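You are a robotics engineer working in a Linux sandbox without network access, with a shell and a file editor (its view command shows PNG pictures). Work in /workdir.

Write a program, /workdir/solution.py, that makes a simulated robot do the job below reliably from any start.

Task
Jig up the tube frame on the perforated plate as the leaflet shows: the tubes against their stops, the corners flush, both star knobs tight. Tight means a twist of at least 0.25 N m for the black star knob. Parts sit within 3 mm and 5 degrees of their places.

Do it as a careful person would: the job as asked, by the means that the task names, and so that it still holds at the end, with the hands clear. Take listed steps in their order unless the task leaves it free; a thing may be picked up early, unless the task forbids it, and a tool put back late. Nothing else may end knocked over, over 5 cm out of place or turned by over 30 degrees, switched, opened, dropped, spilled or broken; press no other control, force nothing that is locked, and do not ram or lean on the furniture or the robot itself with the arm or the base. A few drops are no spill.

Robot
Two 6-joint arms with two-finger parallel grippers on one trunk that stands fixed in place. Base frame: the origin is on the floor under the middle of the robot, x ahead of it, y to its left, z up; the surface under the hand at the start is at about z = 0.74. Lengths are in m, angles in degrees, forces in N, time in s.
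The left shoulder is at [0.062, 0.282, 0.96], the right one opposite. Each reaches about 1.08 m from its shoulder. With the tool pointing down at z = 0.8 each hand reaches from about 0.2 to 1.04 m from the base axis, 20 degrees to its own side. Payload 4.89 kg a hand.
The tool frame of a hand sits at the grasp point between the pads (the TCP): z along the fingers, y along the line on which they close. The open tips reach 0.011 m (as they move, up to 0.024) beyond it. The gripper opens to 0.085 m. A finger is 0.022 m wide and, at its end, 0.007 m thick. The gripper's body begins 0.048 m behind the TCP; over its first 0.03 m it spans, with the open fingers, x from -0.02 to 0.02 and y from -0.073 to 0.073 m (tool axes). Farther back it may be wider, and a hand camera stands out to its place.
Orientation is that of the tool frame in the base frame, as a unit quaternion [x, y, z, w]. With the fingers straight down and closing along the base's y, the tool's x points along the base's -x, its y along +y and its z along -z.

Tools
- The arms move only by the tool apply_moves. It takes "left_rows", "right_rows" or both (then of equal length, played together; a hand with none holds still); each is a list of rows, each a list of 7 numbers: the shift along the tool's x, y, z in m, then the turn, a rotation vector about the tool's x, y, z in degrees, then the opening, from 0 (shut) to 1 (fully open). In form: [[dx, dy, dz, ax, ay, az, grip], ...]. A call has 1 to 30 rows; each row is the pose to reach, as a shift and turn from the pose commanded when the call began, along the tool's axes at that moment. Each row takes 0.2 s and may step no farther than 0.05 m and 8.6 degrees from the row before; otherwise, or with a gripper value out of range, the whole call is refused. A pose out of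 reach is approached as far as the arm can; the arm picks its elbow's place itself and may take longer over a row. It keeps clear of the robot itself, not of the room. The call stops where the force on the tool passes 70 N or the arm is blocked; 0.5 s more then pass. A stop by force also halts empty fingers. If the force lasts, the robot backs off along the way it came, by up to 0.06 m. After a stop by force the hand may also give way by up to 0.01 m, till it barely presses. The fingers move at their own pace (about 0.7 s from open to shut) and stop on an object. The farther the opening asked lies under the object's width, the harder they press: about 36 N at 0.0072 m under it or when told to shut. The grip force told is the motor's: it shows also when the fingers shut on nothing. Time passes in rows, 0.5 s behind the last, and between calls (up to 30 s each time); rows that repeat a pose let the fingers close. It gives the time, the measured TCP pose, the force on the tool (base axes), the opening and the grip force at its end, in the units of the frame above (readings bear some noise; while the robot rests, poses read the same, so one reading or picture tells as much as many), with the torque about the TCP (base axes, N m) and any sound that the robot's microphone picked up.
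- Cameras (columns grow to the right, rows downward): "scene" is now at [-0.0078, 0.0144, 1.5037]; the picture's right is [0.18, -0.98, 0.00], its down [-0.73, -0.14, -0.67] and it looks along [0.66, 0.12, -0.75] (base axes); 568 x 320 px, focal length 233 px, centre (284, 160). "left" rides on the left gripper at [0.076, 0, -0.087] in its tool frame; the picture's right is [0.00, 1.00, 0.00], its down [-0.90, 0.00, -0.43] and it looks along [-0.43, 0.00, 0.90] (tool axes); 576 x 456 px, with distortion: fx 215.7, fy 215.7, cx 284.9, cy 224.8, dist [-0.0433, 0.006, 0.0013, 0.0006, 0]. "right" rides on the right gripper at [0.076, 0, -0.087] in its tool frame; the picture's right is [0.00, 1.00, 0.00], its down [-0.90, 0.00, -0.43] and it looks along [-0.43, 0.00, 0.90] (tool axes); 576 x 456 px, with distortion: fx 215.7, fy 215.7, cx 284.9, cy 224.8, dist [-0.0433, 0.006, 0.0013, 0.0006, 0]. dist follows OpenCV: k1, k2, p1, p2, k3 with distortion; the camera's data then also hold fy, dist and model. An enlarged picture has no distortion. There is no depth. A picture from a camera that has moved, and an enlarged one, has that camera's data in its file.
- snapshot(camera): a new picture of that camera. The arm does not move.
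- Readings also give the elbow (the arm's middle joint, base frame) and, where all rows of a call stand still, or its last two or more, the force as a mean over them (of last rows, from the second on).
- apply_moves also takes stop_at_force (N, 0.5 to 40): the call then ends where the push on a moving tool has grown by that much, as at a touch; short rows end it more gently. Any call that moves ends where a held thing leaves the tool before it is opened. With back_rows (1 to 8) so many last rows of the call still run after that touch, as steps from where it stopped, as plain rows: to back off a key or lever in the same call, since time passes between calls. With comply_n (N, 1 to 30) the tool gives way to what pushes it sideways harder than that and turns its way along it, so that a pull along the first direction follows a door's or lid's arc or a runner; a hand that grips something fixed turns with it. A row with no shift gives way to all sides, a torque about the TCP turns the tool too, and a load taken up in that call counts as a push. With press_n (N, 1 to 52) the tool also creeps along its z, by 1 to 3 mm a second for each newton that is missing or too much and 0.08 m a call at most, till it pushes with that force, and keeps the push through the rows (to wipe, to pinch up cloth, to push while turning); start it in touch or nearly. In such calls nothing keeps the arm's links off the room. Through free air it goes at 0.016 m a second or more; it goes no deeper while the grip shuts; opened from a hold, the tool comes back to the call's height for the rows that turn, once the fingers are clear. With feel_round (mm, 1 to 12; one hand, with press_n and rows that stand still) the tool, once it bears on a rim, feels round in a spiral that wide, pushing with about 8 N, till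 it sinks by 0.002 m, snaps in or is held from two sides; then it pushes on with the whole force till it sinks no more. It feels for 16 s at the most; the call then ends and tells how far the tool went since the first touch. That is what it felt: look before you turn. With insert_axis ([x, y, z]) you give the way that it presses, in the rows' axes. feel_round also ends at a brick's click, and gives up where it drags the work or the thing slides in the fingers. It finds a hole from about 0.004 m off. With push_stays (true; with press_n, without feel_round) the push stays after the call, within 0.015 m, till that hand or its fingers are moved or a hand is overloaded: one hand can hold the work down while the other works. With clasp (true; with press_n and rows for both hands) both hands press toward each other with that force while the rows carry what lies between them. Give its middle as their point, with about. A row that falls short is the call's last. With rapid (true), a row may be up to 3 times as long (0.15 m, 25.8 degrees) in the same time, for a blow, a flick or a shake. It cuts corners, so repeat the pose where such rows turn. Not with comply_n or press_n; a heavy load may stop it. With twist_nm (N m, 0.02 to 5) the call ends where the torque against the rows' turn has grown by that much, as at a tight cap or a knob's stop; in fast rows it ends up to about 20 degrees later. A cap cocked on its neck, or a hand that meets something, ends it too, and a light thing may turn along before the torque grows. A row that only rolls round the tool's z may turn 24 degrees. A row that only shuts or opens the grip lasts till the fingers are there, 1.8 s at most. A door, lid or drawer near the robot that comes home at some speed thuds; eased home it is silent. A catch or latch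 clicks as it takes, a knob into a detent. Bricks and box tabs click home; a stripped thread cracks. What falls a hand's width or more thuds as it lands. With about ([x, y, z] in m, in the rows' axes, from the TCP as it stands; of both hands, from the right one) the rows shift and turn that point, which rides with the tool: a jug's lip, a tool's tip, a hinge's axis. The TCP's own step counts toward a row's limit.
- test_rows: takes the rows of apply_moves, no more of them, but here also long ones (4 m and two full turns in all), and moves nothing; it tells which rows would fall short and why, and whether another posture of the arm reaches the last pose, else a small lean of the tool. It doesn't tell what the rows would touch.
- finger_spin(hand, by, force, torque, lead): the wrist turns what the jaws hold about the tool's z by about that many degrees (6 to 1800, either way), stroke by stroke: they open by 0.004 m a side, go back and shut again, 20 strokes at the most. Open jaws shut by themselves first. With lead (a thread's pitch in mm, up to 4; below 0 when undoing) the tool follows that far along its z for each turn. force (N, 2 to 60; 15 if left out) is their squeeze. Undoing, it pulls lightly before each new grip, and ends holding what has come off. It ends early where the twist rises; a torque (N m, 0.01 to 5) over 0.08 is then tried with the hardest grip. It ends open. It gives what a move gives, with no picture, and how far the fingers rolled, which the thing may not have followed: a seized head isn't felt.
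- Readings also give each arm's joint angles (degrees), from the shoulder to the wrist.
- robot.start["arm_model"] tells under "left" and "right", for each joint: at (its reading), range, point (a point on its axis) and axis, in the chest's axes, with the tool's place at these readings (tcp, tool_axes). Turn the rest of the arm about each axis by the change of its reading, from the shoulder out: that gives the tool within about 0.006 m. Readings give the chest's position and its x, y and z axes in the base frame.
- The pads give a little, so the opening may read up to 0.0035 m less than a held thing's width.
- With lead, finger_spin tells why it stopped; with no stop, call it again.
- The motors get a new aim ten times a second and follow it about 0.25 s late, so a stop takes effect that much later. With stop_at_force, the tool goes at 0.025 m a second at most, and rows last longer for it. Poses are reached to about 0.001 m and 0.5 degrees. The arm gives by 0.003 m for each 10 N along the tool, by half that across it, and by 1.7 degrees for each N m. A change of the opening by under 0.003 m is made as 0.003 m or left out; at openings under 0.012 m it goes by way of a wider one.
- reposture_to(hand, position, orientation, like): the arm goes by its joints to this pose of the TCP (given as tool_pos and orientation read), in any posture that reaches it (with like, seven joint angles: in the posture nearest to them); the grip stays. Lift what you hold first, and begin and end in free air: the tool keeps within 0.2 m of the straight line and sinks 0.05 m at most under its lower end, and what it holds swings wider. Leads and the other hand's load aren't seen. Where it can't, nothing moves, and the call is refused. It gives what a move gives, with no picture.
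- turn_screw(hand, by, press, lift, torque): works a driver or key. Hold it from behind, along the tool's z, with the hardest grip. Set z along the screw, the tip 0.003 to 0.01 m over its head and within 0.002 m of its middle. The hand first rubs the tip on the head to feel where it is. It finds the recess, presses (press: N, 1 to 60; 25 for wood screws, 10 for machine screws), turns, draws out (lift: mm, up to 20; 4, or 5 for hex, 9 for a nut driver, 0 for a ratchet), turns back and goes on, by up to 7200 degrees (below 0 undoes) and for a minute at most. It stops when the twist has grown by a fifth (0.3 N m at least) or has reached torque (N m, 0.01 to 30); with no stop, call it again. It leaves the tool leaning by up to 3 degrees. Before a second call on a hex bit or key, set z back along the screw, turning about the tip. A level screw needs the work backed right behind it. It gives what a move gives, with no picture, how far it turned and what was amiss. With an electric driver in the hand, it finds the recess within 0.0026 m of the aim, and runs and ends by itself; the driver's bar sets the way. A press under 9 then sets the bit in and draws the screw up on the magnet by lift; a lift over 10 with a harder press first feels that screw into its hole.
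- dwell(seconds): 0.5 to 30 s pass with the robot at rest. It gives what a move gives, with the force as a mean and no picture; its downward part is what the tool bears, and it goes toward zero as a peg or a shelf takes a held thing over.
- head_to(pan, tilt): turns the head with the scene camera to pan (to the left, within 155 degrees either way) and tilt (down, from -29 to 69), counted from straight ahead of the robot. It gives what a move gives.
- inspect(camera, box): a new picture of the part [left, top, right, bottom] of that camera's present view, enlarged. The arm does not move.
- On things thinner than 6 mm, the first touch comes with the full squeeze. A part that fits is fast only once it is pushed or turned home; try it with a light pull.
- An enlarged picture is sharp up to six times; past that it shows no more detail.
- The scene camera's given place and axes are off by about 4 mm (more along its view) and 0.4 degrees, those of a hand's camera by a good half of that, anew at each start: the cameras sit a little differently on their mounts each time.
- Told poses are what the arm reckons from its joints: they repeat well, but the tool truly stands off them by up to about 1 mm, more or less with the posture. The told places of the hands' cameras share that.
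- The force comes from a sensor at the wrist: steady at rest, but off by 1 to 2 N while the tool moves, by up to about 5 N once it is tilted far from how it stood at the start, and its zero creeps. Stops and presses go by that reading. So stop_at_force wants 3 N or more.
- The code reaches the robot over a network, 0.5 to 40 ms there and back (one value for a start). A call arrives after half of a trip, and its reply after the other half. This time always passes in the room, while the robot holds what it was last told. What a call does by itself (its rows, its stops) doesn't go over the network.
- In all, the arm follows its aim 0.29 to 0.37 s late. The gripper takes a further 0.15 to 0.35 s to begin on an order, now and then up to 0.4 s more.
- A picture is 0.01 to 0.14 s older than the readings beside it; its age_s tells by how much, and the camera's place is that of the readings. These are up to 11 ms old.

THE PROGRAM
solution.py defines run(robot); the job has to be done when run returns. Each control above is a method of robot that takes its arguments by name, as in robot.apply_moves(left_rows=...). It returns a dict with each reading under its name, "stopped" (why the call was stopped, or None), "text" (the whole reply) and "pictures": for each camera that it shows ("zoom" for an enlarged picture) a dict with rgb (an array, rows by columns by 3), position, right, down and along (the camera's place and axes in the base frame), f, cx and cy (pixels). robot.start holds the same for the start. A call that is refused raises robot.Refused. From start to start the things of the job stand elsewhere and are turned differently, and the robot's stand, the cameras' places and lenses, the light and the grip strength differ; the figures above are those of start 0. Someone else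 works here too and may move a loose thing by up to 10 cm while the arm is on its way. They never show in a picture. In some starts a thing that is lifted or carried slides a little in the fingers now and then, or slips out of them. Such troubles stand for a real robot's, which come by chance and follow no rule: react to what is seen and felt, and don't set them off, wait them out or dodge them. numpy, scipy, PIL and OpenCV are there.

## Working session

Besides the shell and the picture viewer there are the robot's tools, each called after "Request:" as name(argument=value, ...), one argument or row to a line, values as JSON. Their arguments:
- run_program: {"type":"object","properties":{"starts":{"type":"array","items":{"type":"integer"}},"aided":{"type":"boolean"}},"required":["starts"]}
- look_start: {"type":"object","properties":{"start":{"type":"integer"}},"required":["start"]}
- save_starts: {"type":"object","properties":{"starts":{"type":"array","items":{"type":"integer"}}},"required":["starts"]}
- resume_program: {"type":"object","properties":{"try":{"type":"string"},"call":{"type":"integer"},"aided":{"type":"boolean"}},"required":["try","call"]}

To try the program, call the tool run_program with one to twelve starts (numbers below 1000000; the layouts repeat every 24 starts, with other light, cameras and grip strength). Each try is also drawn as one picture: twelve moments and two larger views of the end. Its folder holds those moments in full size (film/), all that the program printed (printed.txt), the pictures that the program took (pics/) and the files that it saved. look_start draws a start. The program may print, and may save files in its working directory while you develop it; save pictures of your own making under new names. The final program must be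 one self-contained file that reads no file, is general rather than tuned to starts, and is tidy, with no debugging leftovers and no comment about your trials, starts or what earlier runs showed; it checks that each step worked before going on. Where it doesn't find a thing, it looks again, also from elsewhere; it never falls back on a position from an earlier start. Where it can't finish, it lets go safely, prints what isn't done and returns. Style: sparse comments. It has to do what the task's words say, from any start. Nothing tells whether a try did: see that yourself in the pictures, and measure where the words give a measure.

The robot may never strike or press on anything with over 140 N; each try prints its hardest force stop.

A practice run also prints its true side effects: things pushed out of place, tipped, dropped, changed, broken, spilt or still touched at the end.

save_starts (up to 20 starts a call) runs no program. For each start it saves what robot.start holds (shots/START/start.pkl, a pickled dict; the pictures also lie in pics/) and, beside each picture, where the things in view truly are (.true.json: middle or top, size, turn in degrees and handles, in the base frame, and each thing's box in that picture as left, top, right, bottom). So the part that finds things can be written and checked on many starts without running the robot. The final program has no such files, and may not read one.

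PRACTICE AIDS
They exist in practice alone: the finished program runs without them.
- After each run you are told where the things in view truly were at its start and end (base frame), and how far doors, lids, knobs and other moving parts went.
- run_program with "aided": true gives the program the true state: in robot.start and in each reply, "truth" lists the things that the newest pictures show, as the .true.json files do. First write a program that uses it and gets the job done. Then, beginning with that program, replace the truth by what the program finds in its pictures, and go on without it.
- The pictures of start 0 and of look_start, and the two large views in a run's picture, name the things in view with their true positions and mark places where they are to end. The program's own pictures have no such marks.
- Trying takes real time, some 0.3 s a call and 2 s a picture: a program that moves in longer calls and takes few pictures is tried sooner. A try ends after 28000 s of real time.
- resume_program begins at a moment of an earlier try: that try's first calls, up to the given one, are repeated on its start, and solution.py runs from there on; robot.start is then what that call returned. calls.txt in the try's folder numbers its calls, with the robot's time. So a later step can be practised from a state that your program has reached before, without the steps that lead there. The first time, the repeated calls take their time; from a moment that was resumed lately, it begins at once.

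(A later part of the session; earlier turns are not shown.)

```bash
cd /workdir && cat src/p3_finding.py src/p4_arm.py
```

```text
# ---------------------------------------------------------------- finding things

CELL = 2 * MM
BY_SIZE = ("long tube", "cross plate", "bar", "short tube", "knob", "ring", "pin", "stop")


@cache
def outline_mask(kind, tilt):
    """A resting part's outline from above, on a grid, and the height at which it lies."""
    part = Part.resting(kind, (0, 0), 0, tilt=tilt)
    half = CELL * np.ceil(max(part.shape.radius, part.shape.height / 2) / CELL + 6)
    heights = np.arange(0.5 * MM, 0.05, MM)
    grids = [level_grid((-half, -half), (half + MM, half + MM), z, CELL) for z in heights]
    layers = np.array([part.shape.contains(part.pose.to_local(grid)) for grid in grids])
    areas = layers.sum((1, 2))
    height = heights[areas >= (0.99 if tilt == 90 else 0.8) * areas.max()].max()
    return layers.any(0).astype(np.float32), height


def filled(view, part):
    """How well nearly all of the part's face has its colour."""
    mask, height = outline_mask(part.kind, part.tilt)
    cells = np.argwhere(cv2.erode(mask, np.ones((3, 3))) > 0) - (len(mask) - 1) / 2
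    level = Part.resting(part.kind, (0, 0), 0, tilt=part.tilt).pose
    face = (part.pose @ level.inverse()).to_world(np.c_[cells * CELL, np.full(len(cells), height)])
    seen = view.shows(face)
    if seen.mean() < 0.3:
        return 0.0
    colour = COLOURS.get(part.kind, "metal")
    return float(np.percentile(sample(view.colour(colour), view.project(face[seen])), 12 if colour == "metal" else 30))


def confirmed(view, part, span):
    """The resting part fitted to the edges within span of its place, or None if it isn't there."""
    shape, pivot = part.shape, part.middle
    if part.tilt == 90 or isinstance(shape, Block):
        motions, yaws = SLIDE_AND_TURN, np.array([-1, 0, 1]) * min(span / shape.radius * 20, 6)
    elif part.kind == "knob":
        motions, yaws = SLIDE_AND_TURN, np.arange(0, 60, 10)
    else:
        motions, yaws = SLIDE, [0]
    poses = [moved(part.pose, SLIDE_AND_TURN, [0, 0, yaw], pivot) for yaw in yaws]
    _, pose = search(view, shape, poses, np.eye(3)[:2], (span, span))
    pose, agree = refine(view, shape, pose, motions, pivot=pivot, reaches=(3, 2, 1.5))
    part = replace(part, pose=pose, merit=agree)
    if isinstance(shape, Block):
        return part if agree > 0.35 and filled(view, part) > 0.25 else None
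    close = view.pixel_size(pivot) < 0.7 * MM
    return part if close and agree > 0.45 or agree > 0.2 and filled(view, part) > 0.25 else None


def overlap(a, b):
    return min(outside(solid, a.skin(0.01)).min() for solid in b.solids()) < -5 * MM


class Survey:
    """Views of a level patch, searched as one picture from above."""

    def __init__(self, views, low, high):
        self.views, self.low, self.high = views, low, high

    def picture(self, colour, z):
        grid = level_grid(self.low, self.high, z, CELL)
        total, weights = np.zeros((2, *grid.shape[:2]), np.float32)
        for view in self.views:
            uv = view.project(grid)
            weight = (sample(view.free, uv) > 0.99) / np.linalg.norm(grid - view.camera.p, axis=2) ** 8
            total += weight * sample(view.colour(colour), uv)
            weights += weight
        return total / np.maximum(weights, 1e-9)

    def candidates(self, kind, floor, tilt=0, most=1):
        """Places where the part's outline is filled with its colour and its surroundings are not."""
        mask, height = outline_mask(kind, tilt)
        picture = self.picture(COLOURS.get(kind, "metal"), floor + height)
        shape, yaws = SHAPES[kind], [0.0]
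        if tilt == 90 or isinstance(shape, Block):
            yaws = np.arange(0, 360 if tilt else 180, np.clip(0.2 / shape.radius, 1.5, 10)) - 90
        best, best_yaw = np.zeros((2, *picture.shape), np.float32)
        for yaw in yaws:
            turned = cv2.warpAffine(mask, cv2.getRotationMatrix2D(((len(mask) - 1) / 2,) * 2, yaw, 1), mask.shape)
            border = cv2.dilate(turned, cv2.getStructuringElement(cv2.MORPH_ELLIPSE, (7, 7))) - turned
            kernel = turned / turned.sum() - border / border.sum()
            score = cv2.filter2D(picture, -1, kernel, borderType=cv2.BORDER_REPLICATE)
            best_yaw[score > best] = yaw
            best = np.maximum(best, score)
        grid, found = level_grid(self.low, self.high, floor, CELL), []
        while len(found) < most and best.max() > 0.12:
            at = np.unravel_index(best.argmax(), best.shape)
            part = replace(Part.resting(kind, grid[at], floor, float(best_yaw[at]), tilt), merit=float(best[at]))
            found.append(part)
            for solid in part.solids():
                best[outside(solid, grid) < 6 * MM] = 0
        return found

    def best_view(self, part):
        skin = part.skin(0.01)
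        return max(self.views, key=lambda v: v.shows(skin).mean() ** 4 / np.linalg.norm(v.camera.p - part.middle) ** 2)

    def parts(self, wanted, floor, taken, rack=None):
        """Up to the wanted number of each kind, on the floor or in the rack, clear of the parts taken."""
        found = []
        for kind in BY_SIZE:
            fits = []
            for tilt in TILTS.get(kind, (0,)) if wanted[kind] > 0 else ():
                for guess in self.candidates(kind, floor, tilt, wanted[kind] + 8):
                    if rack and outside(rack.solids()[0], guess.middle) < -5 * MM:
                        sunk = 18 * MM if kind in ("stop", "pin") and tilt == 0 else 0
                        guess.pose = guess.pose.shifted(UP * (RACK_TOP - floor - sunk))
                    if not any(overlap(guess, other) for other in taken + found):
                        part = confirmed(self.best_view(guess), guess, 6 * MM)
                        fits += [replace(part, merit=(part.merit + 0.3) * guess.merit ** 2 * (0.7 if tilt == 180 else 1))] if part else []
            for part in sorted(fits, key=lambda part: -part.merit):
                if sum(p.kind == kind for p in found) < wanted[kind] and not any(overlap(part, p) for p in found):
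                    found.append(part)
        return found


class Bench:
    """What stands on the table."""

    def __init__(self, plate):
        self.plate = plate
        self.leaflet = self.rack = None
        self.loose, self.placed = [], []
        self.bare = np.zeros((0, 3))

    def plate_box(self, half_x, half_y, top, at=(0, 0, 0)):
        return self.plate @ Pose(np.array(at) * MM), half_x * MM, half_y and half_y * MM, top

    @property
    def slab(self):
        return self.plate_box(125, 175, PLATE_TOP)

    def fixtures(self):
        solids = [self.slab] + ([] if self.rack is None else self.rack.solids())
        for y in (-1, 1):
            solids += [self.plate_box(147, 16, TABLE + 8 * MM, (0, y * 125, 0)),
                       self.plate_box(5, None, STUD_TOP, (0, y * 100, 0)),
                       self.plate_box(9.5, None, PLATE_TOP + 10 * MM, (0, y * 100, 0))]
        for share in np.arange(0, 1, 1 / 15) if self.leaflet else ():
            ridge = self.leaflet.pose @ Pose([0.083, 0, 0])
            solids.append((ridge, 0.003 + 0.095 * (1 - share), 0.213, TABLE + 0.285 * (share + 1 / 15)))
        return solids

    def solids(self, but=None):
        return self.fixtures() + [solid for part in self.loose + self.placed if part is not but for solid in part.solids()]

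    def unobstructed(self, view, floor=TABLE):
        """The view without the leaflet and, for things on the table, without the plate."""
        bodies = []
        if floor < PLATE_TOP:
            boxes = [((-125, -175, -14), (125, 175, 0)), ((-147, 109, -42), (147, 141, -36)),
                     ((-147, -141, -42), (147, -109, -36))]
            bodies += [self.plate.to_world(box_grid(*np.array(box) * MM, 0.02)) for box in boxes]
        if self.leaflet:
            tent = box_grid(np.array([-0.1, -0.214, 0]), np.array([0.1, 0.214, 0]), 0.01)
            tent[:, 2] = 0.29 * (1 - abs(tent[:, 0]) / 0.1)
            bodies.append(self.leaflet.pose.to_world(tent + [0.083, 0, 0]))
        return view.without(bodies)

    def survey(self, views, floor=TABLE):
        spans = np.array([[-0.25, -0.68], [0.45, 0.68]] if floor < PLATE_TOP else [[-0.16, -0.2], [0.16, 0.2]])
        return Survey([self.unobstructed(view, floor) for view in views], *(self.plate.p[:2] + spans))

    def missing(self):
        return {kind: count - sum(p.kind == kind for p in self.loose + self.placed) for kind, count in COUNTS.items()}

    def take_stock(self, views):
        """Find the leaflet, the rack, the loose parts and the bare spots of the table."""
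        self.leaflet, self.loose = None, []
        behind = Survey([self.unobstructed(view) for view in views], *(self.plate.p[:2] + [[0.12, -0.45], [0.4, 0.45]]))
        for leaflet in behind.candidates("leaflet", TABLE):
            self.leaflet = leaflet
        table = self.survey(views)
        for rack in table.candidates("rack", TABLE):
            self.rack = confirmed(table.best_view(rack), rack, 5 * MM) or rack
        self.loose = table.parts(self.missing(), TABLE, [], self.rack)
        if any(self.missing().values()):
            self.loose += self.survey(views, PLATE_TOP).parts(self.missing(), PLATE_TOP, self.placed + self.loose)
        room = cv2.distanceTransform(np.pad(table.picture("wood", TABLE) > 0.5, 1).astype(np.uint8), cv2.DIST_L2, 3)
        self.bare = level_grid(table.low, table.high, TABLE, CELL)[::10, ::10][room[1:-1:10, 1:-1:10] * CELL > 0.035]


# ---------------------------------------------------------------- arms
# An aim is [x, y, z, yaw, lean]: the fingers always close along a level line, and lean
# tips them about that line, away from the hand's camera.

WRIST = np.array([0, 0, -0.24])


def aim_at(point, yaw=0.0, lean=0.0):
    return np.array([*point, yaw, lean], float)


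def tool_pose(aim):
    return Pose(aim[:3], rot_z(aim[3]) @ rot_y(-aim[4]) @ DOWN)


def aim_of(tool, near_yaw):
    yaw = near_yaw + wrap(heading(tool.R[:, 1]) - 90 - near_yaw)
    ahead = rot_z(-yaw) @ tool.R[:, 2]
    return aim_at(tool.p, yaw, np.degrees(np.arctan2(ahead[0], -ahead[2])))


def raised(aim, by):
    return aim + [0, 0, by, 0, 0]


def at_height(aim, z):
    return raised(aim, z - aim[2])


class Arm:
    def __init__(self, robot, side):
        self.robot, self.side = robot, side
        self.sign = 1 if side == "left" else -1
        start = robot.start
        model = start["arm_model"][side]
        used = [i for i, (low, high) in enumerate(model["range"]) if high > low]
        chest = Pose(start["chest position"], np.array(start["chest axes"]).T)
        self.used = used
        self.home = np.array(model["at"])[used]
        self.limits = np.array(model["range"])[used]
        self.points = chest.to_world(np.array(model["point"])[used])
        self.axes = unit(np.array(model["axis"])[used] @ chest.R.T)
        self.home_tool = chest @ Pose(model["tcp"], np.array(model["tool_axes"]).T)
        self.read(start)
        self.grip = min(self.opening / FULL_OPENING, 1.0)
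        self.mount = None
        self.lens = View(start["pictures"][side])
        self.camera_on_tool = self.tool.inverse() @ self.lens.told

    def read(self, reply):
        self.reply = reply
        self.tool = Pose(reply[self.side + "_tool_pos"], Rotation.from_quat(reply[self.side + "_orientation"]).as_matrix())
        self.force = np.array(reply[self.side + "_force"])
        self.torque = np.array(reply[self.side + "_wrist_torque"])
        self.opening = reply[self.side + "_gripper_width"]
        self.joints = np.array(reply[self.side + "_joint angles"])[self.used]
        self.aim = aim_of(self.tool, self.sign * (self.joints[5] - self.joints[0]))
        return reply

    def easy_yaw(self, point):
        """The yaw at which the last joint is in the middle of its range."""
        return heading(point - self.points[0]) + self.sign * 10

    def near(self, aim):
        """A quick test: the wrist is near enough to the shoulder, and clear of the trunk and the other arm."""
        wrist = tool_pose(aim).to_world(WRIST)
        return wrist[0] > 0.36 and self.sign * wrist[1] > -0.26 and apart(wrist, self.points[0]) < 0.94

    def solve(self, aim):
        """Joint angles for the aim in the arm's working posture, or None beyond its reach."""
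        goal = tool_pose(aim)
        swing = -self.sign * self.easy_yaw(goal.to_world(WRIST))
        joints = np.array([swing, 25, 85, 110, 90, swing + self.sign * aim[3]], float)
        for _ in range(25):
            links, columns = Pose([0, 0, 0]), []
            for point, axis, R in zip(self.points, self.axes, turn(self.axes * (joints - self.home)[:, None])):
                columns.append((links.to_world(point), links.R @ axis))
                links = links @ Pose(point - R @ point, R)
            tool = links @ self.home_tool
            error = np.r_[goal.p - tool.p, 0.3 * np.radians(turn_of(goal.R @ tool.R.T))]
            if np.linalg.norm(error) < 0.5 * MM:
                within = (joints > self.limits[:, 0] + 8).all() and (joints < self.limits[:, 1] - 8).all()
                return joints if within and joints[2] > 18 else None
            points, axes = (np.array(c) for c in zip(*columns))
            J = np.hstack([np.cross(axes, tool.p - points), 0.3 * axes]).T
            step = np.degrees(np.linalg.solve(J.T @ J + 1e-5 * np.eye(6), J.T @ error))
            joints += step * min(1, 25 / abs(step).max())
        return None

    def reaches(self, *aims):
        return all(self.near(aim) and self.solve(aim) is not None for aim in aims)

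    def play(self, rows, **options):
        rows = [[float(v) for v in row] + [float(self.grip)] for row in rows]
        return self.read(self.robot.apply_moves(**{self.side + "_rows": rows}, **options))

    def move(self, *aims, step=0.045, settle=1, **options):
        """Go through the aims on straight lines. Gives the reason if the move was stopped."""
        path, here = [], self.aim
        for aim in aims:
            change = aim - here
            count = max(np.linalg.norm(change[:3]) / step, np.hypot(*change[3:]) / 8)
            if count > 0.02 or aim is aims[-1]:
                shares = np.linspace(0, 1, int(np.ceil(count + 1e-6)) + 1)[1:]
                if count > 0.4 and not options:
                    shares = np.insert(shares, -1, 1 - 0.2 / len(shares))
                path += [here + share * change for share in shares]
            here = aim
        path += [here] * settle
        while path:
            part, path = path[:30], path[30:]
            while abs(part[-1][3] - self.aim[3]) > 170 or abs(np.array(part)[:, 3] - self.aim[3]).max() > 170:
                path.insert(0, part.pop())
            steps = [self.tool.inverse() @ tool_pose(aim) for aim in part]
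            stopped = self.play([np.r_[s.p, turn_of(s.R)] for s in steps], **options)["stopped"]
            if stopped or np.linalg.norm(self.tool.p - part[-1][:3]) > 6 * MM:
                return stopped or "out of reach"
        return None

    def roll(self, angle, sink=0.0, step=22, **options):
        count = int(np.ceil(abs(angle) / step))
        return self.play([[0, 0, sink * k / count, 0, 0, angle * k / count] for k in range(1, count + 1)], **options)

    def set_opening(self, opening):
        self.grip = min(opening / FULL_OPENING, 1.0)

    def fingers_to(self, opening):
        self.set_opening(opening)
        self.play([np.zeros(6)])

    def look(self, points=None, box=None):
        """An enlarged picture of the box, or of what lies round the points."""
        if box is None:
            uv = self.lens.project(np.asarray(points), self.tool @ self.camera_on_tool)
            size = np.array(self.lens.rgb.shape[1::-1])
            low, high = np.clip(uv.min(0), 0, size), np.clip(uv.max(0), 0, size)
            half = np.clip(((high - low) / size).max(), 1 / 6, 1) * size / 2
            middle = np.clip((low + high) / 2, half, size - half)
            box = [*(middle - half), *(middle + half)]
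        reply = self.robot.inspect(camera=self.side, box=[int(round(v)) for v in box])
        return View(reply["pictures"]["zoom"], self.mount, self.tool, self.opening)
```

```bash
cd /workdir && cat src/p5_planner.py
```

```text
# ---------------------------------------------------------------- planning

# Width across the grip, its height on the upright part, and the lowest place for the finger tips (mm).
GRIPS = {"stop": (25, 31, 23), "pin": (12, 34, 27.5), "ring": (28, 5.5, 1.5), "knob": (44, 20, 13.5),
         "long tube": (25, 15, 7), "short tube": (25, 15, 7), "cross plate": (40, 6, 1.8), "bar": (40, 7, 2.5)}
PAD = 11 * MM
PUSH_OPENING = 14 * MM
EASY = 6.0


@dataclass(eq=False)
class Grasp:
    held: Pose
    width: float
    opening: float
    cost: float

    @property
    def hand(self):
        return np.concatenate([hand_points(self.opening), hand_points(self.width)[::3]])


@dataclass
class Transfer:
    arm: Arm
    grasp: Grasp
    part: Part
    pick: np.ndarray
    goal: Part
    place: np.ndarray
    cost: float


@dataclass
class Push:
    arm: Arm
    part: Part
    start: np.ndarray
    end: np.ndarray
    goal: Part


@cache
def grasps(kind, tilt):
    """Ways to hold a resting part, the best first."""
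    part = Part.resting(kind, (0, 0), 0, tilt=tilt)
    width, height, lowest = np.array(GRIPS[kind]) * MM
    leans, yaws, offsets = (0, 12, -12) + ((24,) if kind != "ring" else (20,)), (0,), (0, -5, 5)
    if isinstance(part.shape, Block):
        offsets = [x for x in range(-48, 49, 8) if abs(x) < part.shape.length / MM / 2 - 12]
    if tilt:
        radius, _, z0, z1 = max(part.shape.solids)
        width, height, lowest = 2 * radius, (z0 + z1) / 2, 2 * MM
        leans, yaws, offsets = (0, 20, -20, 40, -40, 45, -45, -50), (0, 180) if tilt == 90 else (0,), (0,)
    anchor, found = part.pose.to_world(height * UP), []
    for lean, yaw, offset, spare in product(leans, yaws, offsets, (10 * MM, 5 * MM)):
        R = tool_pose(aim_at(anchor, yaw, lean)).R
        depth = min((anchor[2] - lowest - PAD * abs(R[2, 0])) / -R[2, 2], 9 * MM)
        tool = Pose(anchor + [offset * MM, 0, 0] + (depth - tip_reach(width)) * R[:, 2], R)
        cost = 0 if tilt else abs(lean) / 10
        cost += (offset / 30) ** 2 if isinstance(part.shape, Block) else abs(offset) / 5
        found.append(Grasp(tool.inverse() @ part.pose, width, width + spare, cost + 1.5 * (spare < 8 * MM)))
    return sorted(found, key=lambda grasp: grasp.cost)


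def hover(part):
    """The height over its grip from which the hand's camera takes in the whole part."""
    return max(0.06, part.shape.radius)


def clear_height(aims, body, solids, margin):
    """The lowest height at which the body (points in the tool frame) clears the solids at all the aims."""
    height = 0.0
    for aim in aims:
        points = tool_pose(at_height(aim, 0)).to_world(body)
        height = max(height, TABLE + margin - points[:, 2].min())
        for solid in solids:
            low = points[points[:, 2] + height < solid[3] + margin]
            low = low[outside(solid, low) < margin]
            if len(low):
                height = solid[3] + margin - low[:, 2].min()
    return height


class Planner:
    """Finds the next thing to do with one loose part."""

    def __init__(self, bench, arms, part):
        self.bench, self.arms, self.part = bench, arms, part
        self.solids = bench.solids(but=part)
        self.aim = cache(self.aim)

    def aim(self, arm, grasp, part):
        """The cost and aim of the best way to hold the part, where it is, with this grasp."""
        pose, spins = part.pose, (0, 180)
        if isinstance(part.shape, Turned) and part.tilt != 90:
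            pose, spins = Pose(pose.p, self.bench.plate.R @ rot_y(part.tilt)), np.arange(0, 360, 7.5)
        easy, options = arm.easy_yaw(pose.p), []
        for spin in spins:
            aim = aim_of(pose @ Pose([0, 0, 0], rot_z(spin)) @ grasp.held.inverse(), easy)
            if -51 < aim[4] < 46:
                stretch = max(apart(aim, arm.points[0]) - 0.8, 0)
                options.append((((aim[3] - easy) / 130) ** 2 + 4 * stretch, aim))
        best, hand = (np.inf, None), grasp.hand
        for cost, aim in sorted(options, key=lambda option: option[0]):
            if cost < best[0] and arm.near(aim):
                points = tool_pose(aim).to_world(hand)
                gap = min(clearance(points, self.solids), 6 * (points[:, 2].min() - TABLE)) / MM
                cost += max(7 - gap, 0) ** 2 / 8
                if gap > 0.5 and cost < best[0] and arm.reaches(aim, raised(aim, hover(part) + 0.04)):
                    best = (cost, aim)
        return best

    def transfer(self, part, goal):
        best = None
        for grasp, (rank, arm) in product(grasps(part.kind, part.tilt), enumerate(self.arms)):
            cost, limit = grasp.cost + 0.4 * rank, best.cost if best else np.inf
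            if cost < limit:
                pick_cost, pick = self.aim(arm, grasp, part)
                if cost + pick_cost < limit:
                    place_cost, place = self.aim(arm, grasp, goal)
                    if cost + pick_cost + place_cost < limit:
                        best = Transfer(arm, grasp, part, pick, goal, place, cost + pick_cost + place_cost)
        return best

    def rests(self, part, tilt, most):
        """Ways to put the part down on roomy spots of the table, the nearest spots first."""
        spots = self.bench.bare
        room = np.min([outside(solid, spots) for solid in self.solids], 0)
        effort = np.linalg.norm(spots - part.middle, axis=1) + 2 * np.maximum(spots[:, 0] - 0.75, 0)
        effort = np.where(room > part.shape.radius + 0.025, effort - 2 * np.minimum(room, 0.1), np.inf)
        yaws = range(0, 360, 45) if tilt == 90 else (0, 90) if isinstance(part.shape, Block) else (0,)
        for _ in range(most):
            if np.isfinite(effort).any():
                spot = spots[effort.argmin()]
                effort[np.linalg.norm(spots - spot, axis=1) < 0.09] = np.inf
                yield from (Part.resting(part.kind, spot, TABLE, yaw, tilt) for yaw in yaws)

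    def advance(self, part, goal):
        """Take an upright part to its goal, and turn any other a quarter turn toward upright."""
        if part.tilt == 0:
            return self.transfer(part, goal)
        return cheapest(self.transfer(part, rest) for rest in self.rests(part, part.tilt - 90, 5))

    def relay(self, goal):
        """Move the part to a spot from which it can advance."""
        for rest in self.rests(self.part, self.part.tilt, 25):
            first = self.transfer(self.part, rest)
            then = first and self.advance(rest, goal)
            if then and then.cost < 2 * EASY:
                return first
        return None

    def push(self, goal):
        """Slide a bar or tube along its length to where the fingers have room beside it."""
        part, shape = self.part, self.part.shape
        table = cv2.convexHull(self.bench.bare[:, :2].astype(np.float32))
        others = [solid for solid in self.solids if solid[1:] != self.bench.slab[1:]]
        for distance, sign in product(np.arange(0.03, 0.2, 0.03), (-1, 1)):
            way = sign * part.pose.R[:, 0]
            rest = replace(part, pose=part.pose.shifted(way * distance))
            skin = np.concatenate([part.skin() + way * d for d in np.arange(0.01, distance + 0.02, 0.02)])
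            if cv2.pointPolygonTest(table, tuple(rest.middle[:2]), True) < 0.02 or clearance(skin, others) < 0:
                continue
            then = self.advance(rest, goal)
            if not then or then.cost > 2 * EASY:
                continue
            touch = part.middle - way * (shape.length / 2 + PAD) + UP * (tip_reach(PUSH_OPENING) - 3 * MM)
            for arm in self.arms:
                easy = arm.easy_yaw(touch)
                path = [aim_at(touch + way * d, easy + wrap(part.pose.yaw - easy, 180))
                        for d in np.linspace(-8 * MM, distance, 12)]
                hand = np.concatenate([tool_pose(aim).to_world(hand_points(PUSH_OPENING)) for aim in path])
                if clearance(hand, self.solids) > 0.5 * MM and arm.reaches(path[0], path[-1], raised(path[0], hover(part))):
                    return Push(arm, part, path[0], path[-1], rest)
        return None


def cheapest(transfers, enough=2.0):
    best = None
    for transfer in filter(None, transfers):
        if best is None or transfer.cost < best.cost:
            best = transfer
        if best.cost < enough:
            break
    return best


def next_action(bench, arms, goal):
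    """The next transfer or push that brings some loose part nearer to the goal, or None."""
    parts = sorted((p for p in bench.loose if p.kind == goal.kind), key=lambda p: (p.tilt, apart(p.middle, goal.middle)))
    planners = [Planner(bench, arms, part) for part in parts]
    best = cheapest(planner.advance(planner.part, goal) for planner in planners)
    if best:
        return best
    for planner in planners:
        action = planner.relay(goal) or isinstance(goal.shape, Block) and planner.push(goal)
        if action:
            return action
    return None
```

```bash
cd /workdir && cat src/p6_job.py
```

```text
# ---------------------------------------------------------------- the job

WIDE = [108, 0, 468, 285]
LOOKOUT = 1.05
THREAD = 9 * MM


def steps():
    """The leaflet's steps: kind, name of the place, and the part's pose in the plate's frame."""
    def at(kind, names, z):
        return [(kind, name, Pose(hole(name) + UP * z * MM)) for name in names]

    return (at("stop", ("B1", "F1", "A3", "G3", "B5", "F5"), -18) + at("pin", ("D2", "D4"), -18)
            + [("long tube", name, Pose([x * MM, 0, 0], rot_z(90))) for name, x in (("B5-F5", 75), ("B1-F1", -75))]
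            + [("short tube", name, Pose([0, y * MM, 0])) for name, y in (("A3", 125), ("G3", -125))]
            + at("cross plate", ("D3",), 8) + at("bar", STUDS, 25) + at("ring", STUDS, 37) + at("knob", STUDS, 55))


class Surprise(Exception):
    """Things are not as they were last seen."""


class Unfinished(Exception):
    """The job can't go on."""


def aligned(aim, held, goal):
    """The aim, near this one, that brings a held part (its pose in the tool frame) to the goal."""
    aim, tool = aim.copy(), tool_pose(aim)
    part = tool @ held
    aim[4] -= np.degrees(np.arcsin(np.cross(part.R[:, 2], goal.pose.R[:, 2]) @ tool.R[:, 1]))
    if isinstance(goal.shape, Block):
        aim[3] += wrap(goal.pose.yaw - part.yaw, 180)
    aim[:3] = goal.pose.p - tool_pose(aim).R @ held.p
    return aim


def shifted(aim, shift):
    return aim + np.r_[shift, 0, 0]


def around(part, margin):
    skin = part.skin(0.02)
    return np.concatenate([skin + shift for shift in circle(margin, 0, count=8)[0]])


def fit_held(view, load):
    """The held part's pose in the tool frame, as the picture shows it."""
    tool, shape = view.tool, load.shape
    pose, pivot = tool @ load.pose, tool.to_world(UP * 0.015)
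    across = tool.R[:, 1]
    along = np.cross(across, UP)
    motions = np.array([shift_along(along), shift_along(across), turn_about(UP), shift_along(UP), turn_about(across)])
    doubt = [3, 1, 20 if load.kind == "knob" else 0.5, 3, 5]
    steady, agree = refine(view, shape, pose, motions[:3], doubt[:3], pivot, held=True, reaches=(5, 3, 2, 1.5))
    poses = [moved(pose, motions[4:], [pitch], pivot) for pitch in (0, -2, 2, -5, 5, -9, 9, -14, 14, -20, 20)]
    ends_show = (abs(view.outline(shape, pose, held=True)[3][:, 0]) < 0.7).sum() >= 10
    _, slid = search(view, shape, poses, (along, UP), (10 * MM * ends_show, 10 * MM), held=True)
    slid, slid_agree = refine(view, shape, slid, motions, doubt, pivot, held=True)
    return tool.inverse() @ (slid if slid_agree > agree + 0.15 else steady)


class Job:
    def __init__(self, robot):
        self.robot = robot
        self.arms = [Arm(robot, side) for side in ("right", "left")]
        self.bench = None
        self.grasp = self.load = None
        self.done = []

    @property
    def arm(self):
        return self.arms[0]

    # -------- moving

    def go(self, *aims, **options):
        stopped = self.arm.move(*aims, **options)
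        if stopped:
            raise Surprise(stopped)

    def feel(self, aim, force=8):
        """Go gently straight above the aim and on to it. Gives the reason if the hand was stopped."""
        return self.arm.move(at_height(aim, self.arm.aim[2]), aim, step=4 * MM, stop_at_force=force)

    def travel(self, aim, above=0.0, opening=None):
        """Rise, cross over as low as is clear, and come to a clear height over the aim."""
        arm, margin = self.arm, 12 * MM
        body = np.concatenate([hand_points(round(min(w, FULL_OPENING), 3)) for w in {arm.opening, opening or arm.opening}])
        if self.load:
            body = np.concatenate([body, self.load.skin()])
        solids = self.bench.solids() if self.bench else []
        change = aim - arm.aim
        count = int(max(np.hypot(*change[:2]) / 0.015, np.hypot(*change[3:]) / 6)) + 2
        path = [arm.aim + share * change for share in np.linspace(0, 1, count)]
        end = max(clear_height([aim], body, solids, margin), aim[2] + above)
        sag = 0.1 * self.load.shape.radius if self.load and count > 2 else 0
        cross = clear_height(path, body, solids, margin) + sag
        step = 0.035 if self.load else 0.047
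        if cross > arm.aim[2] + 2 * MM:
            self.go(at_height(arm.aim, cross), step=step, settle=0)
        if opening:
            arm.set_opening(opening)
        if cross > end + 2 * MM:
            self.go(at_height(aim, cross), step=step, settle=0)
        self.go(at_height(aim, end), step=step, settle=2)

    def park(self):
        self.travel(aim_at([0.42, self.arm.sign * 0.62, LOOKOUT]), opening=FULL_OPENING)

    def use(self, arm):
        if arm is not self.arm:
            self.park()
            self.arms.reverse()

    def look_from(self, offset, z, yaw=0):
        """A wide picture with the hand at this offset from the plate, or as near to there as it gets."""
        arm = self.arm
        aim = aim_at([*(self.bench.plate.p[:2] + np.array(offset) * [1, arm.sign]), z], arm.sign * yaw)
        for _ in range(20):
            if not arm.reaches(aim):
                aim[:2] -= 0.012 * unit(aim[:2] - arm.points[0][:2])
                aim[4] += 1.5
        self.travel(aim, opening=FULL_OPENING)
        return arm.look(box=WIDE)

    # -------- looking

    def find_bench(self):
        pictures = self.robot.start["pictures"]
        views = [View(pictures["scene"])] + [View(pictures[arm.side], None, arm.tool, arm.opening) for arm in self.arms]
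        plate = find_plate(views)
        self.use(self.arms[1])
        for pan, tilt in ((0, 45), (25, 50), (-25, 50), (0, 60)):
            if plate is None:
                self.park()
                self.robot.head_to(pan=pan, tilt=tilt)
                plate = find_plate([View(self.robot.snapshot(camera="scene")["pictures"]["scene"])])
        if plate is None:
            raise Unfinished("the plate is not in sight")
        self.bench = Bench(plate)

    def calibrate(self):
        views = []
        for offset, z, yaw in (((-0.03, 0.06), 0.2, 0), ((-0.05, -0.01), 0.15, -65), ((-0.06, 0.06), 0.15, 55),
                               ((-0.08, 0), 0.25, -30), ((-0.05, 0.1), 0.25, 30)):
            views.append(self.look_from(offset, PLATE_TOP + z, yaw))
            found = calibrate(views, self.bench.plate) if len(views) >= 3 else None
            if found:
                self.arm.mount, self.bench.plate = found
                return
        raise Unfinished("the plate's holes can't be made out")

    def survey(self, nudge=0.0):
        """Look over the whole table with both hands."""
        views = []
        for arm in list(self.arms):
            self.use(arm)
            if arm.mount is None:
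                self.calibrate()
            middle = (0, 0.02) if arm.side == "left" else (0.19, 0.02)
            for offset in (middle, (0, 0.24), (0.22, 0.26), (0.22, 0.48), (0, 0.48)):
                views.append(self.look_from(np.array(offset) + nudge, LOOKOUT))
        self.bench.take_stock(views)

    def plate_near(self, view, point):
        """The plate's pose by the holes in this view, true at the point; None if too few of them show."""
        bodies = [part.skin(0.02) for part in self.bench.placed]
        if self.load:
            bodies.append(view.tool.to_world(self.load.skin(0.02)))
        view, shape = view.without(bodies), SHAPES["plate"]
        if len(view.outline(shape, self.bench.plate)[0]) < 50:
            return None
        _, pose = search(view, shape, [self.bench.plate], np.eye(3)[:2], (5 * MM, 5 * MM))
        pose, agree = refine(view, shape, pose, SLIDE_AND_TURN, (5, 5, 0.5), point)
        return pose if agree > 0.3 else None

    def as_seen(self, view, part):
        """Where the arm that took the view reckons a place on the plate to be."""
        plate = self.plate_near(view, part.pose.p)
        if plate is None:
            raise Surprise("the plate's holes don't show")
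        return replace(part, pose=plate @ self.bench.plate.inverse() @ part.pose)

    def look_at(self, part):
        """Update a loose part from close by. Gives the shift from the bench's places to this arm's."""
        view = self.arm.look(around(part, 0.06))
        seen = confirmed(self.bench.unobstructed(view, part.skin()[:, 2].max() - 0.01), part, 6 * MM)
        if seen is None:
            raise Surprise(f"the {part.kind} is no longer there")
        plate = self.plate_near(view, seen.middle) if outside(self.bench.slab, seen.middle) < 0.06 else None
        shift = plate.to_world(self.bench.plate.to_local(seen.middle)) - seen.middle if plate else np.zeros(3)
        part.pose = seen.pose.shifted(-shift)
        return shift

    # -------- handling

    def way_out(self, part):
        """The level shift that frees a part from under the plate's edge."""
        plate, slab = self.bench.plate, self.bench.slab
        local = plate.to_local(part.middle)[:2]
        beyond = abs(local) - slab[1:3]
        way = plate.R[:, beyond.argmax()] * np.sign(local[beyond.argmax()])
        for distance in np.arange(0, 0.03, MM) if beyond.max() > 0 else ():
            if outside(slab, part.skin() + way * distance).min() > 2.5 * MM:
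                return way * distance
        return np.zeros(3)

    def holding(self):
        return -4 * MM < self.arm.opening - self.grasp.width < 2.5 * MM

    def take(self, plan):
        """Pick the part up. Gives the plan as it stands after a close look, or None if it no longer works."""
        arm, part = self.arm, plan.part
        self.travel(plan.pick, hover(part), plan.grasp.opening)
        shift = self.look_at(part)
        plan = Planner(self.bench, [arm], part).transfer(part, plan.goal)
        if plan is None:
            return None
        pick, self.grasp = shifted(plan.pick, shift), plan.grasp
        self.travel(pick, opening=plan.grasp.opening)
        if self.feel(pick, 6) and arm.aim[2] > pick[2] + 2 * MM:
            raise Surprise(f"something is in the way of the {part.kind}")
        arm.fingers_to(0)
        if not self.holding():
            arm.fingers_to(max(plan.grasp.opening, arm.opening + 8 * MM))
            raise Surprise(f"the {part.kind} was missed")
        self.load = Part(part.kind, arm.tool.inverse() @ part.pose.shifted(shift))
        self.bench.loose.remove(part)
        way = self.way_out(part)
        if way.any():
            arm.move(raised(pick, MM), shifted(raised(pick, MM), way), step=4 * MM, stop_at_force=12)
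        return plan

    def insert(self, aim, overshoot=4 * MM):
        """Lower the load to the aim, feeling round for the way in if it catches. Tells whether it got there."""
        arm = self.arm
        for last in (False, True):
            self.feel(raised(aim, -overshoot))
            if not self.holding():
                raise Surprise(f"the {self.load.kind} slipped out")
            if arm.aim[2] < aim[2] + 2 * MM or last:
                return arm.aim[2] < aim[2] + 2 * MM
            down = arm.tool.R.T @ -UP
            arm.play(np.zeros((3, 6)), press_n=10, feel_round=4, insert_axis=[float(v) for v in down])
            aim = at_height(arm.aim, aim[2])

    def lay_tube(self, aim, goal):
        """Lower a tube a little short of its stops, bring it against them and set it down."""
        outward = unit((goal.pose.p - self.bench.plate.p) * [1, 1, 0])
        slack, height = (2.7 * MM, 12 * MM) if goal.kind == "long tube" else (1.8 * MM, 6 * MM)
        if not self.insert(shifted(raised(aim, height), -slack * outward), overshoot=0):
            return False
        self.arm.move(shifted(self.arm.aim, (slack + 2 * MM) * outward), step=MM, stop_at_force=5)
        return self.insert(at_height(self.arm.aim, aim[2]))

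    def release(self):
        self.load = None
        self.arm.fingers_to(self.grasp.opening)

    def set_down(self, aim, rest):
        """Put the load on the table."""
        self.travel(aim)
        load = Part(rest.kind, fit_held(self.arm.look(box=WIDE), self.load))
        aim = aligned(aim, load.pose, rest)
        self.feel(raised(aim, -10 * MM), 5)
        self.release()
        self.bench.loose.append(rest)

    def fit_in(self, aim, goal):
        """Put the load in its place in the jig."""
        for _ in range(3):
            self.travel(aim)
            if not self.holding():
                raise Surprise(f"the {goal.kind} slipped out")
            view = self.arm.look(box=WIDE)
            self.load.pose = fit_held(view, self.load)
            target = self.as_seen(view, goal)
            aim = aligned(aim, self.load.pose, target)
            self.go(at_height(aim, self.arm.aim[2]), settle=2)
            if self.lay_tube(aim, target) if "tube" in goal.kind else self.insert(aim):
                self.release()
                self.bench.placed.append(goal)
                return
        raise Surprise(f"the {goal.kind} won't go in")

    def push(self, plan):
        self.travel(plan.start, hover(plan.part), PUSH_OPENING)
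        before = plan.part.middle
        shift = self.look_at(plan.part) + plan.part.middle - before
        if self.feel(shifted(plan.start, shift), 6):
            raise Surprise(f"something is in the way of the {plan.part.kind}")
        self.arm.move(shifted(plan.end, shift), step=5 * MM, stop_at_force=15)
        self.go(shifted(self.arm.aim, -5 * MM * unit((plan.end - plan.start)[:3])))
        plan.part.pose = plan.goal.pose

    def check(self, goal):
        """Look at a part that was just let go; if it is off its place, it counts as loose again."""
        self.travel(self.arm.aim, above=hover(goal))
        view = self.arm.look(around(goal, 0.07))
        target = self.as_seen(view, goal)
        seen = confirmed(view, target, 5 * MM)
        turned = abs(wrap(seen.pose.yaw - target.pose.yaw, 180)) if seen and isinstance(goal.shape, Block) else 0
        if seen and apart(seen.middle, target.middle) < 2.3 * MM and turned < 3:
            return True
        self.bench.placed.remove(goal)
        if seen is None:
            raise Surprise(f"the {goal.kind} is not in its place")
        self.bench.loose.append(replace(seen, pose=goal.pose @ target.pose.inverse() @ seen.pose))
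        return False

    def empty_hand(self):
        """Put down whatever the hand still holds."""
        if self.load is None:
            return
        arm = self.arm
        arm.play(np.zeros((4, 6)))
        if self.holding():
            part = Part(self.load.kind, arm.tool @ self.load.pose)
            planner = Planner(self.bench, [arm], part)
            for rest in planner.rests(part, part.tilt, 40):
                _, aim = planner.aim(arm, self.grasp, rest)
                if aim is not None:
                    return self.set_down(aim, rest)
            self.feel(at_height(arm.aim, TABLE), 5)
        self.release()

    def install(self, kind, pose):
        lost = 0
        for _ in range(14):
            try:
                if lost:
                    self.empty_hand()
                    self.survey(nudge=0.02 * (lost % 3 - 1))
                goal = Part(kind, self.bench.plate @ pose)
                plan = next_action(self.bench, self.arms, goal)
                if plan is None:
                    raise Surprise(f"no {kind} is within reach")
                self.use(plan.arm)
                if isinstance(plan, Push):
                    self.push(plan)
                elif plan := self.take(plan):
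                    if plan.goal is not goal:
                        self.set_down(plan.place, plan.goal)
                    else:
                        self.fit_in(plan.place, goal)
                        if self.check(goal):
                            return goal
                lost = 0
            except Surprise as surprise:
                print(f"{surprise}; looking again")
                lost += 1
                if lost > 4:
                    break
        raise Unfinished(f"a {kind} could not be put in place")

    def tighten(self, knob):
        """Screw the knob down in strokes, till it bears a slow twist from a fresh grip."""
        width, _, lowest = np.array(GRIPS["knob"]) * MM
        opening, top = width + 12 * MM, knob.pose.p + UP * (lowest + tip_reach(width))
        arms = [arm for arm in self.arms if arm.reaches(raised(aim_at(top, arm.easy_yaw(top)), 0.06))]
        if not arms:
            raise Unfinished("a knob is out of reach")
        self.use(arms[0])
        arm = self.arm
        start = aim_at(top, arm.easy_yaw(top) + 150)
        self.travel(aim_at(top, arm.easy_yaw(top)), 0.05, opening)
        start[:2] = self.as_seen(arm.look(box=WIDE), knob).pose.p[:2]
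        turned, snug = 0.0, 0
        for _ in range(18):
            arm.roll(arm.aim[3] - start[3] if not snug else -60)
            aim = raised(start, -min(turned / 360 * THREAD_PITCH, THREAD))
            aim[3] = arm.aim[3]
            self.feel(aim)
            arm.fingers_to(0)
            if abs(arm.opening - width) > 4 * MM:
                arm.fingers_to(opening)
                raise Unfinished("a knob came off its stud")
            before = arm.aim[3]
            if snug:
                stopped = arm.roll(40, step=3, twist_nm=0.38)["stopped"]
            else:
                stopped = arm.roll(300, sink=THREAD_PITCH * 300 / 360, step=18, twist_nm=0.15)["stopped"]
            turned += before - arm.aim[3]
            snug = snug + 1 if stopped else 0
            arm.fingers_to(opening)
            if snug == 3:
                knob.pose = knob.pose.shifted(-THREAD * UP)
                return
        raise Unfinished("a knob would not get tight")

    def work(self):
        self.find_bench()
        self.survey()
        for kind, name, pose in steps():
            part = self.install(kind, pose)
            if kind == "knob":
                self.tighten(part)
            self.done.append((kind, name))

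    def stand_clear(self):
        self.empty_hand()
        self.park()


def run(robot):
    job = Job(robot)
    for stage in (job.work, job.stand_clear):
        try:
            stage()
        except (Unfinished, Surprise, robot.Refused) as trouble:
            print(f"Stopped: {trouble}")
    left = [f"{kind} at {name}" for kind, name, _ in steps() if (kind, name) not in job.done]
    print("Not done: " + ", ".join(left) if left else "The frame is jigged up and both knobs are tight.")
```

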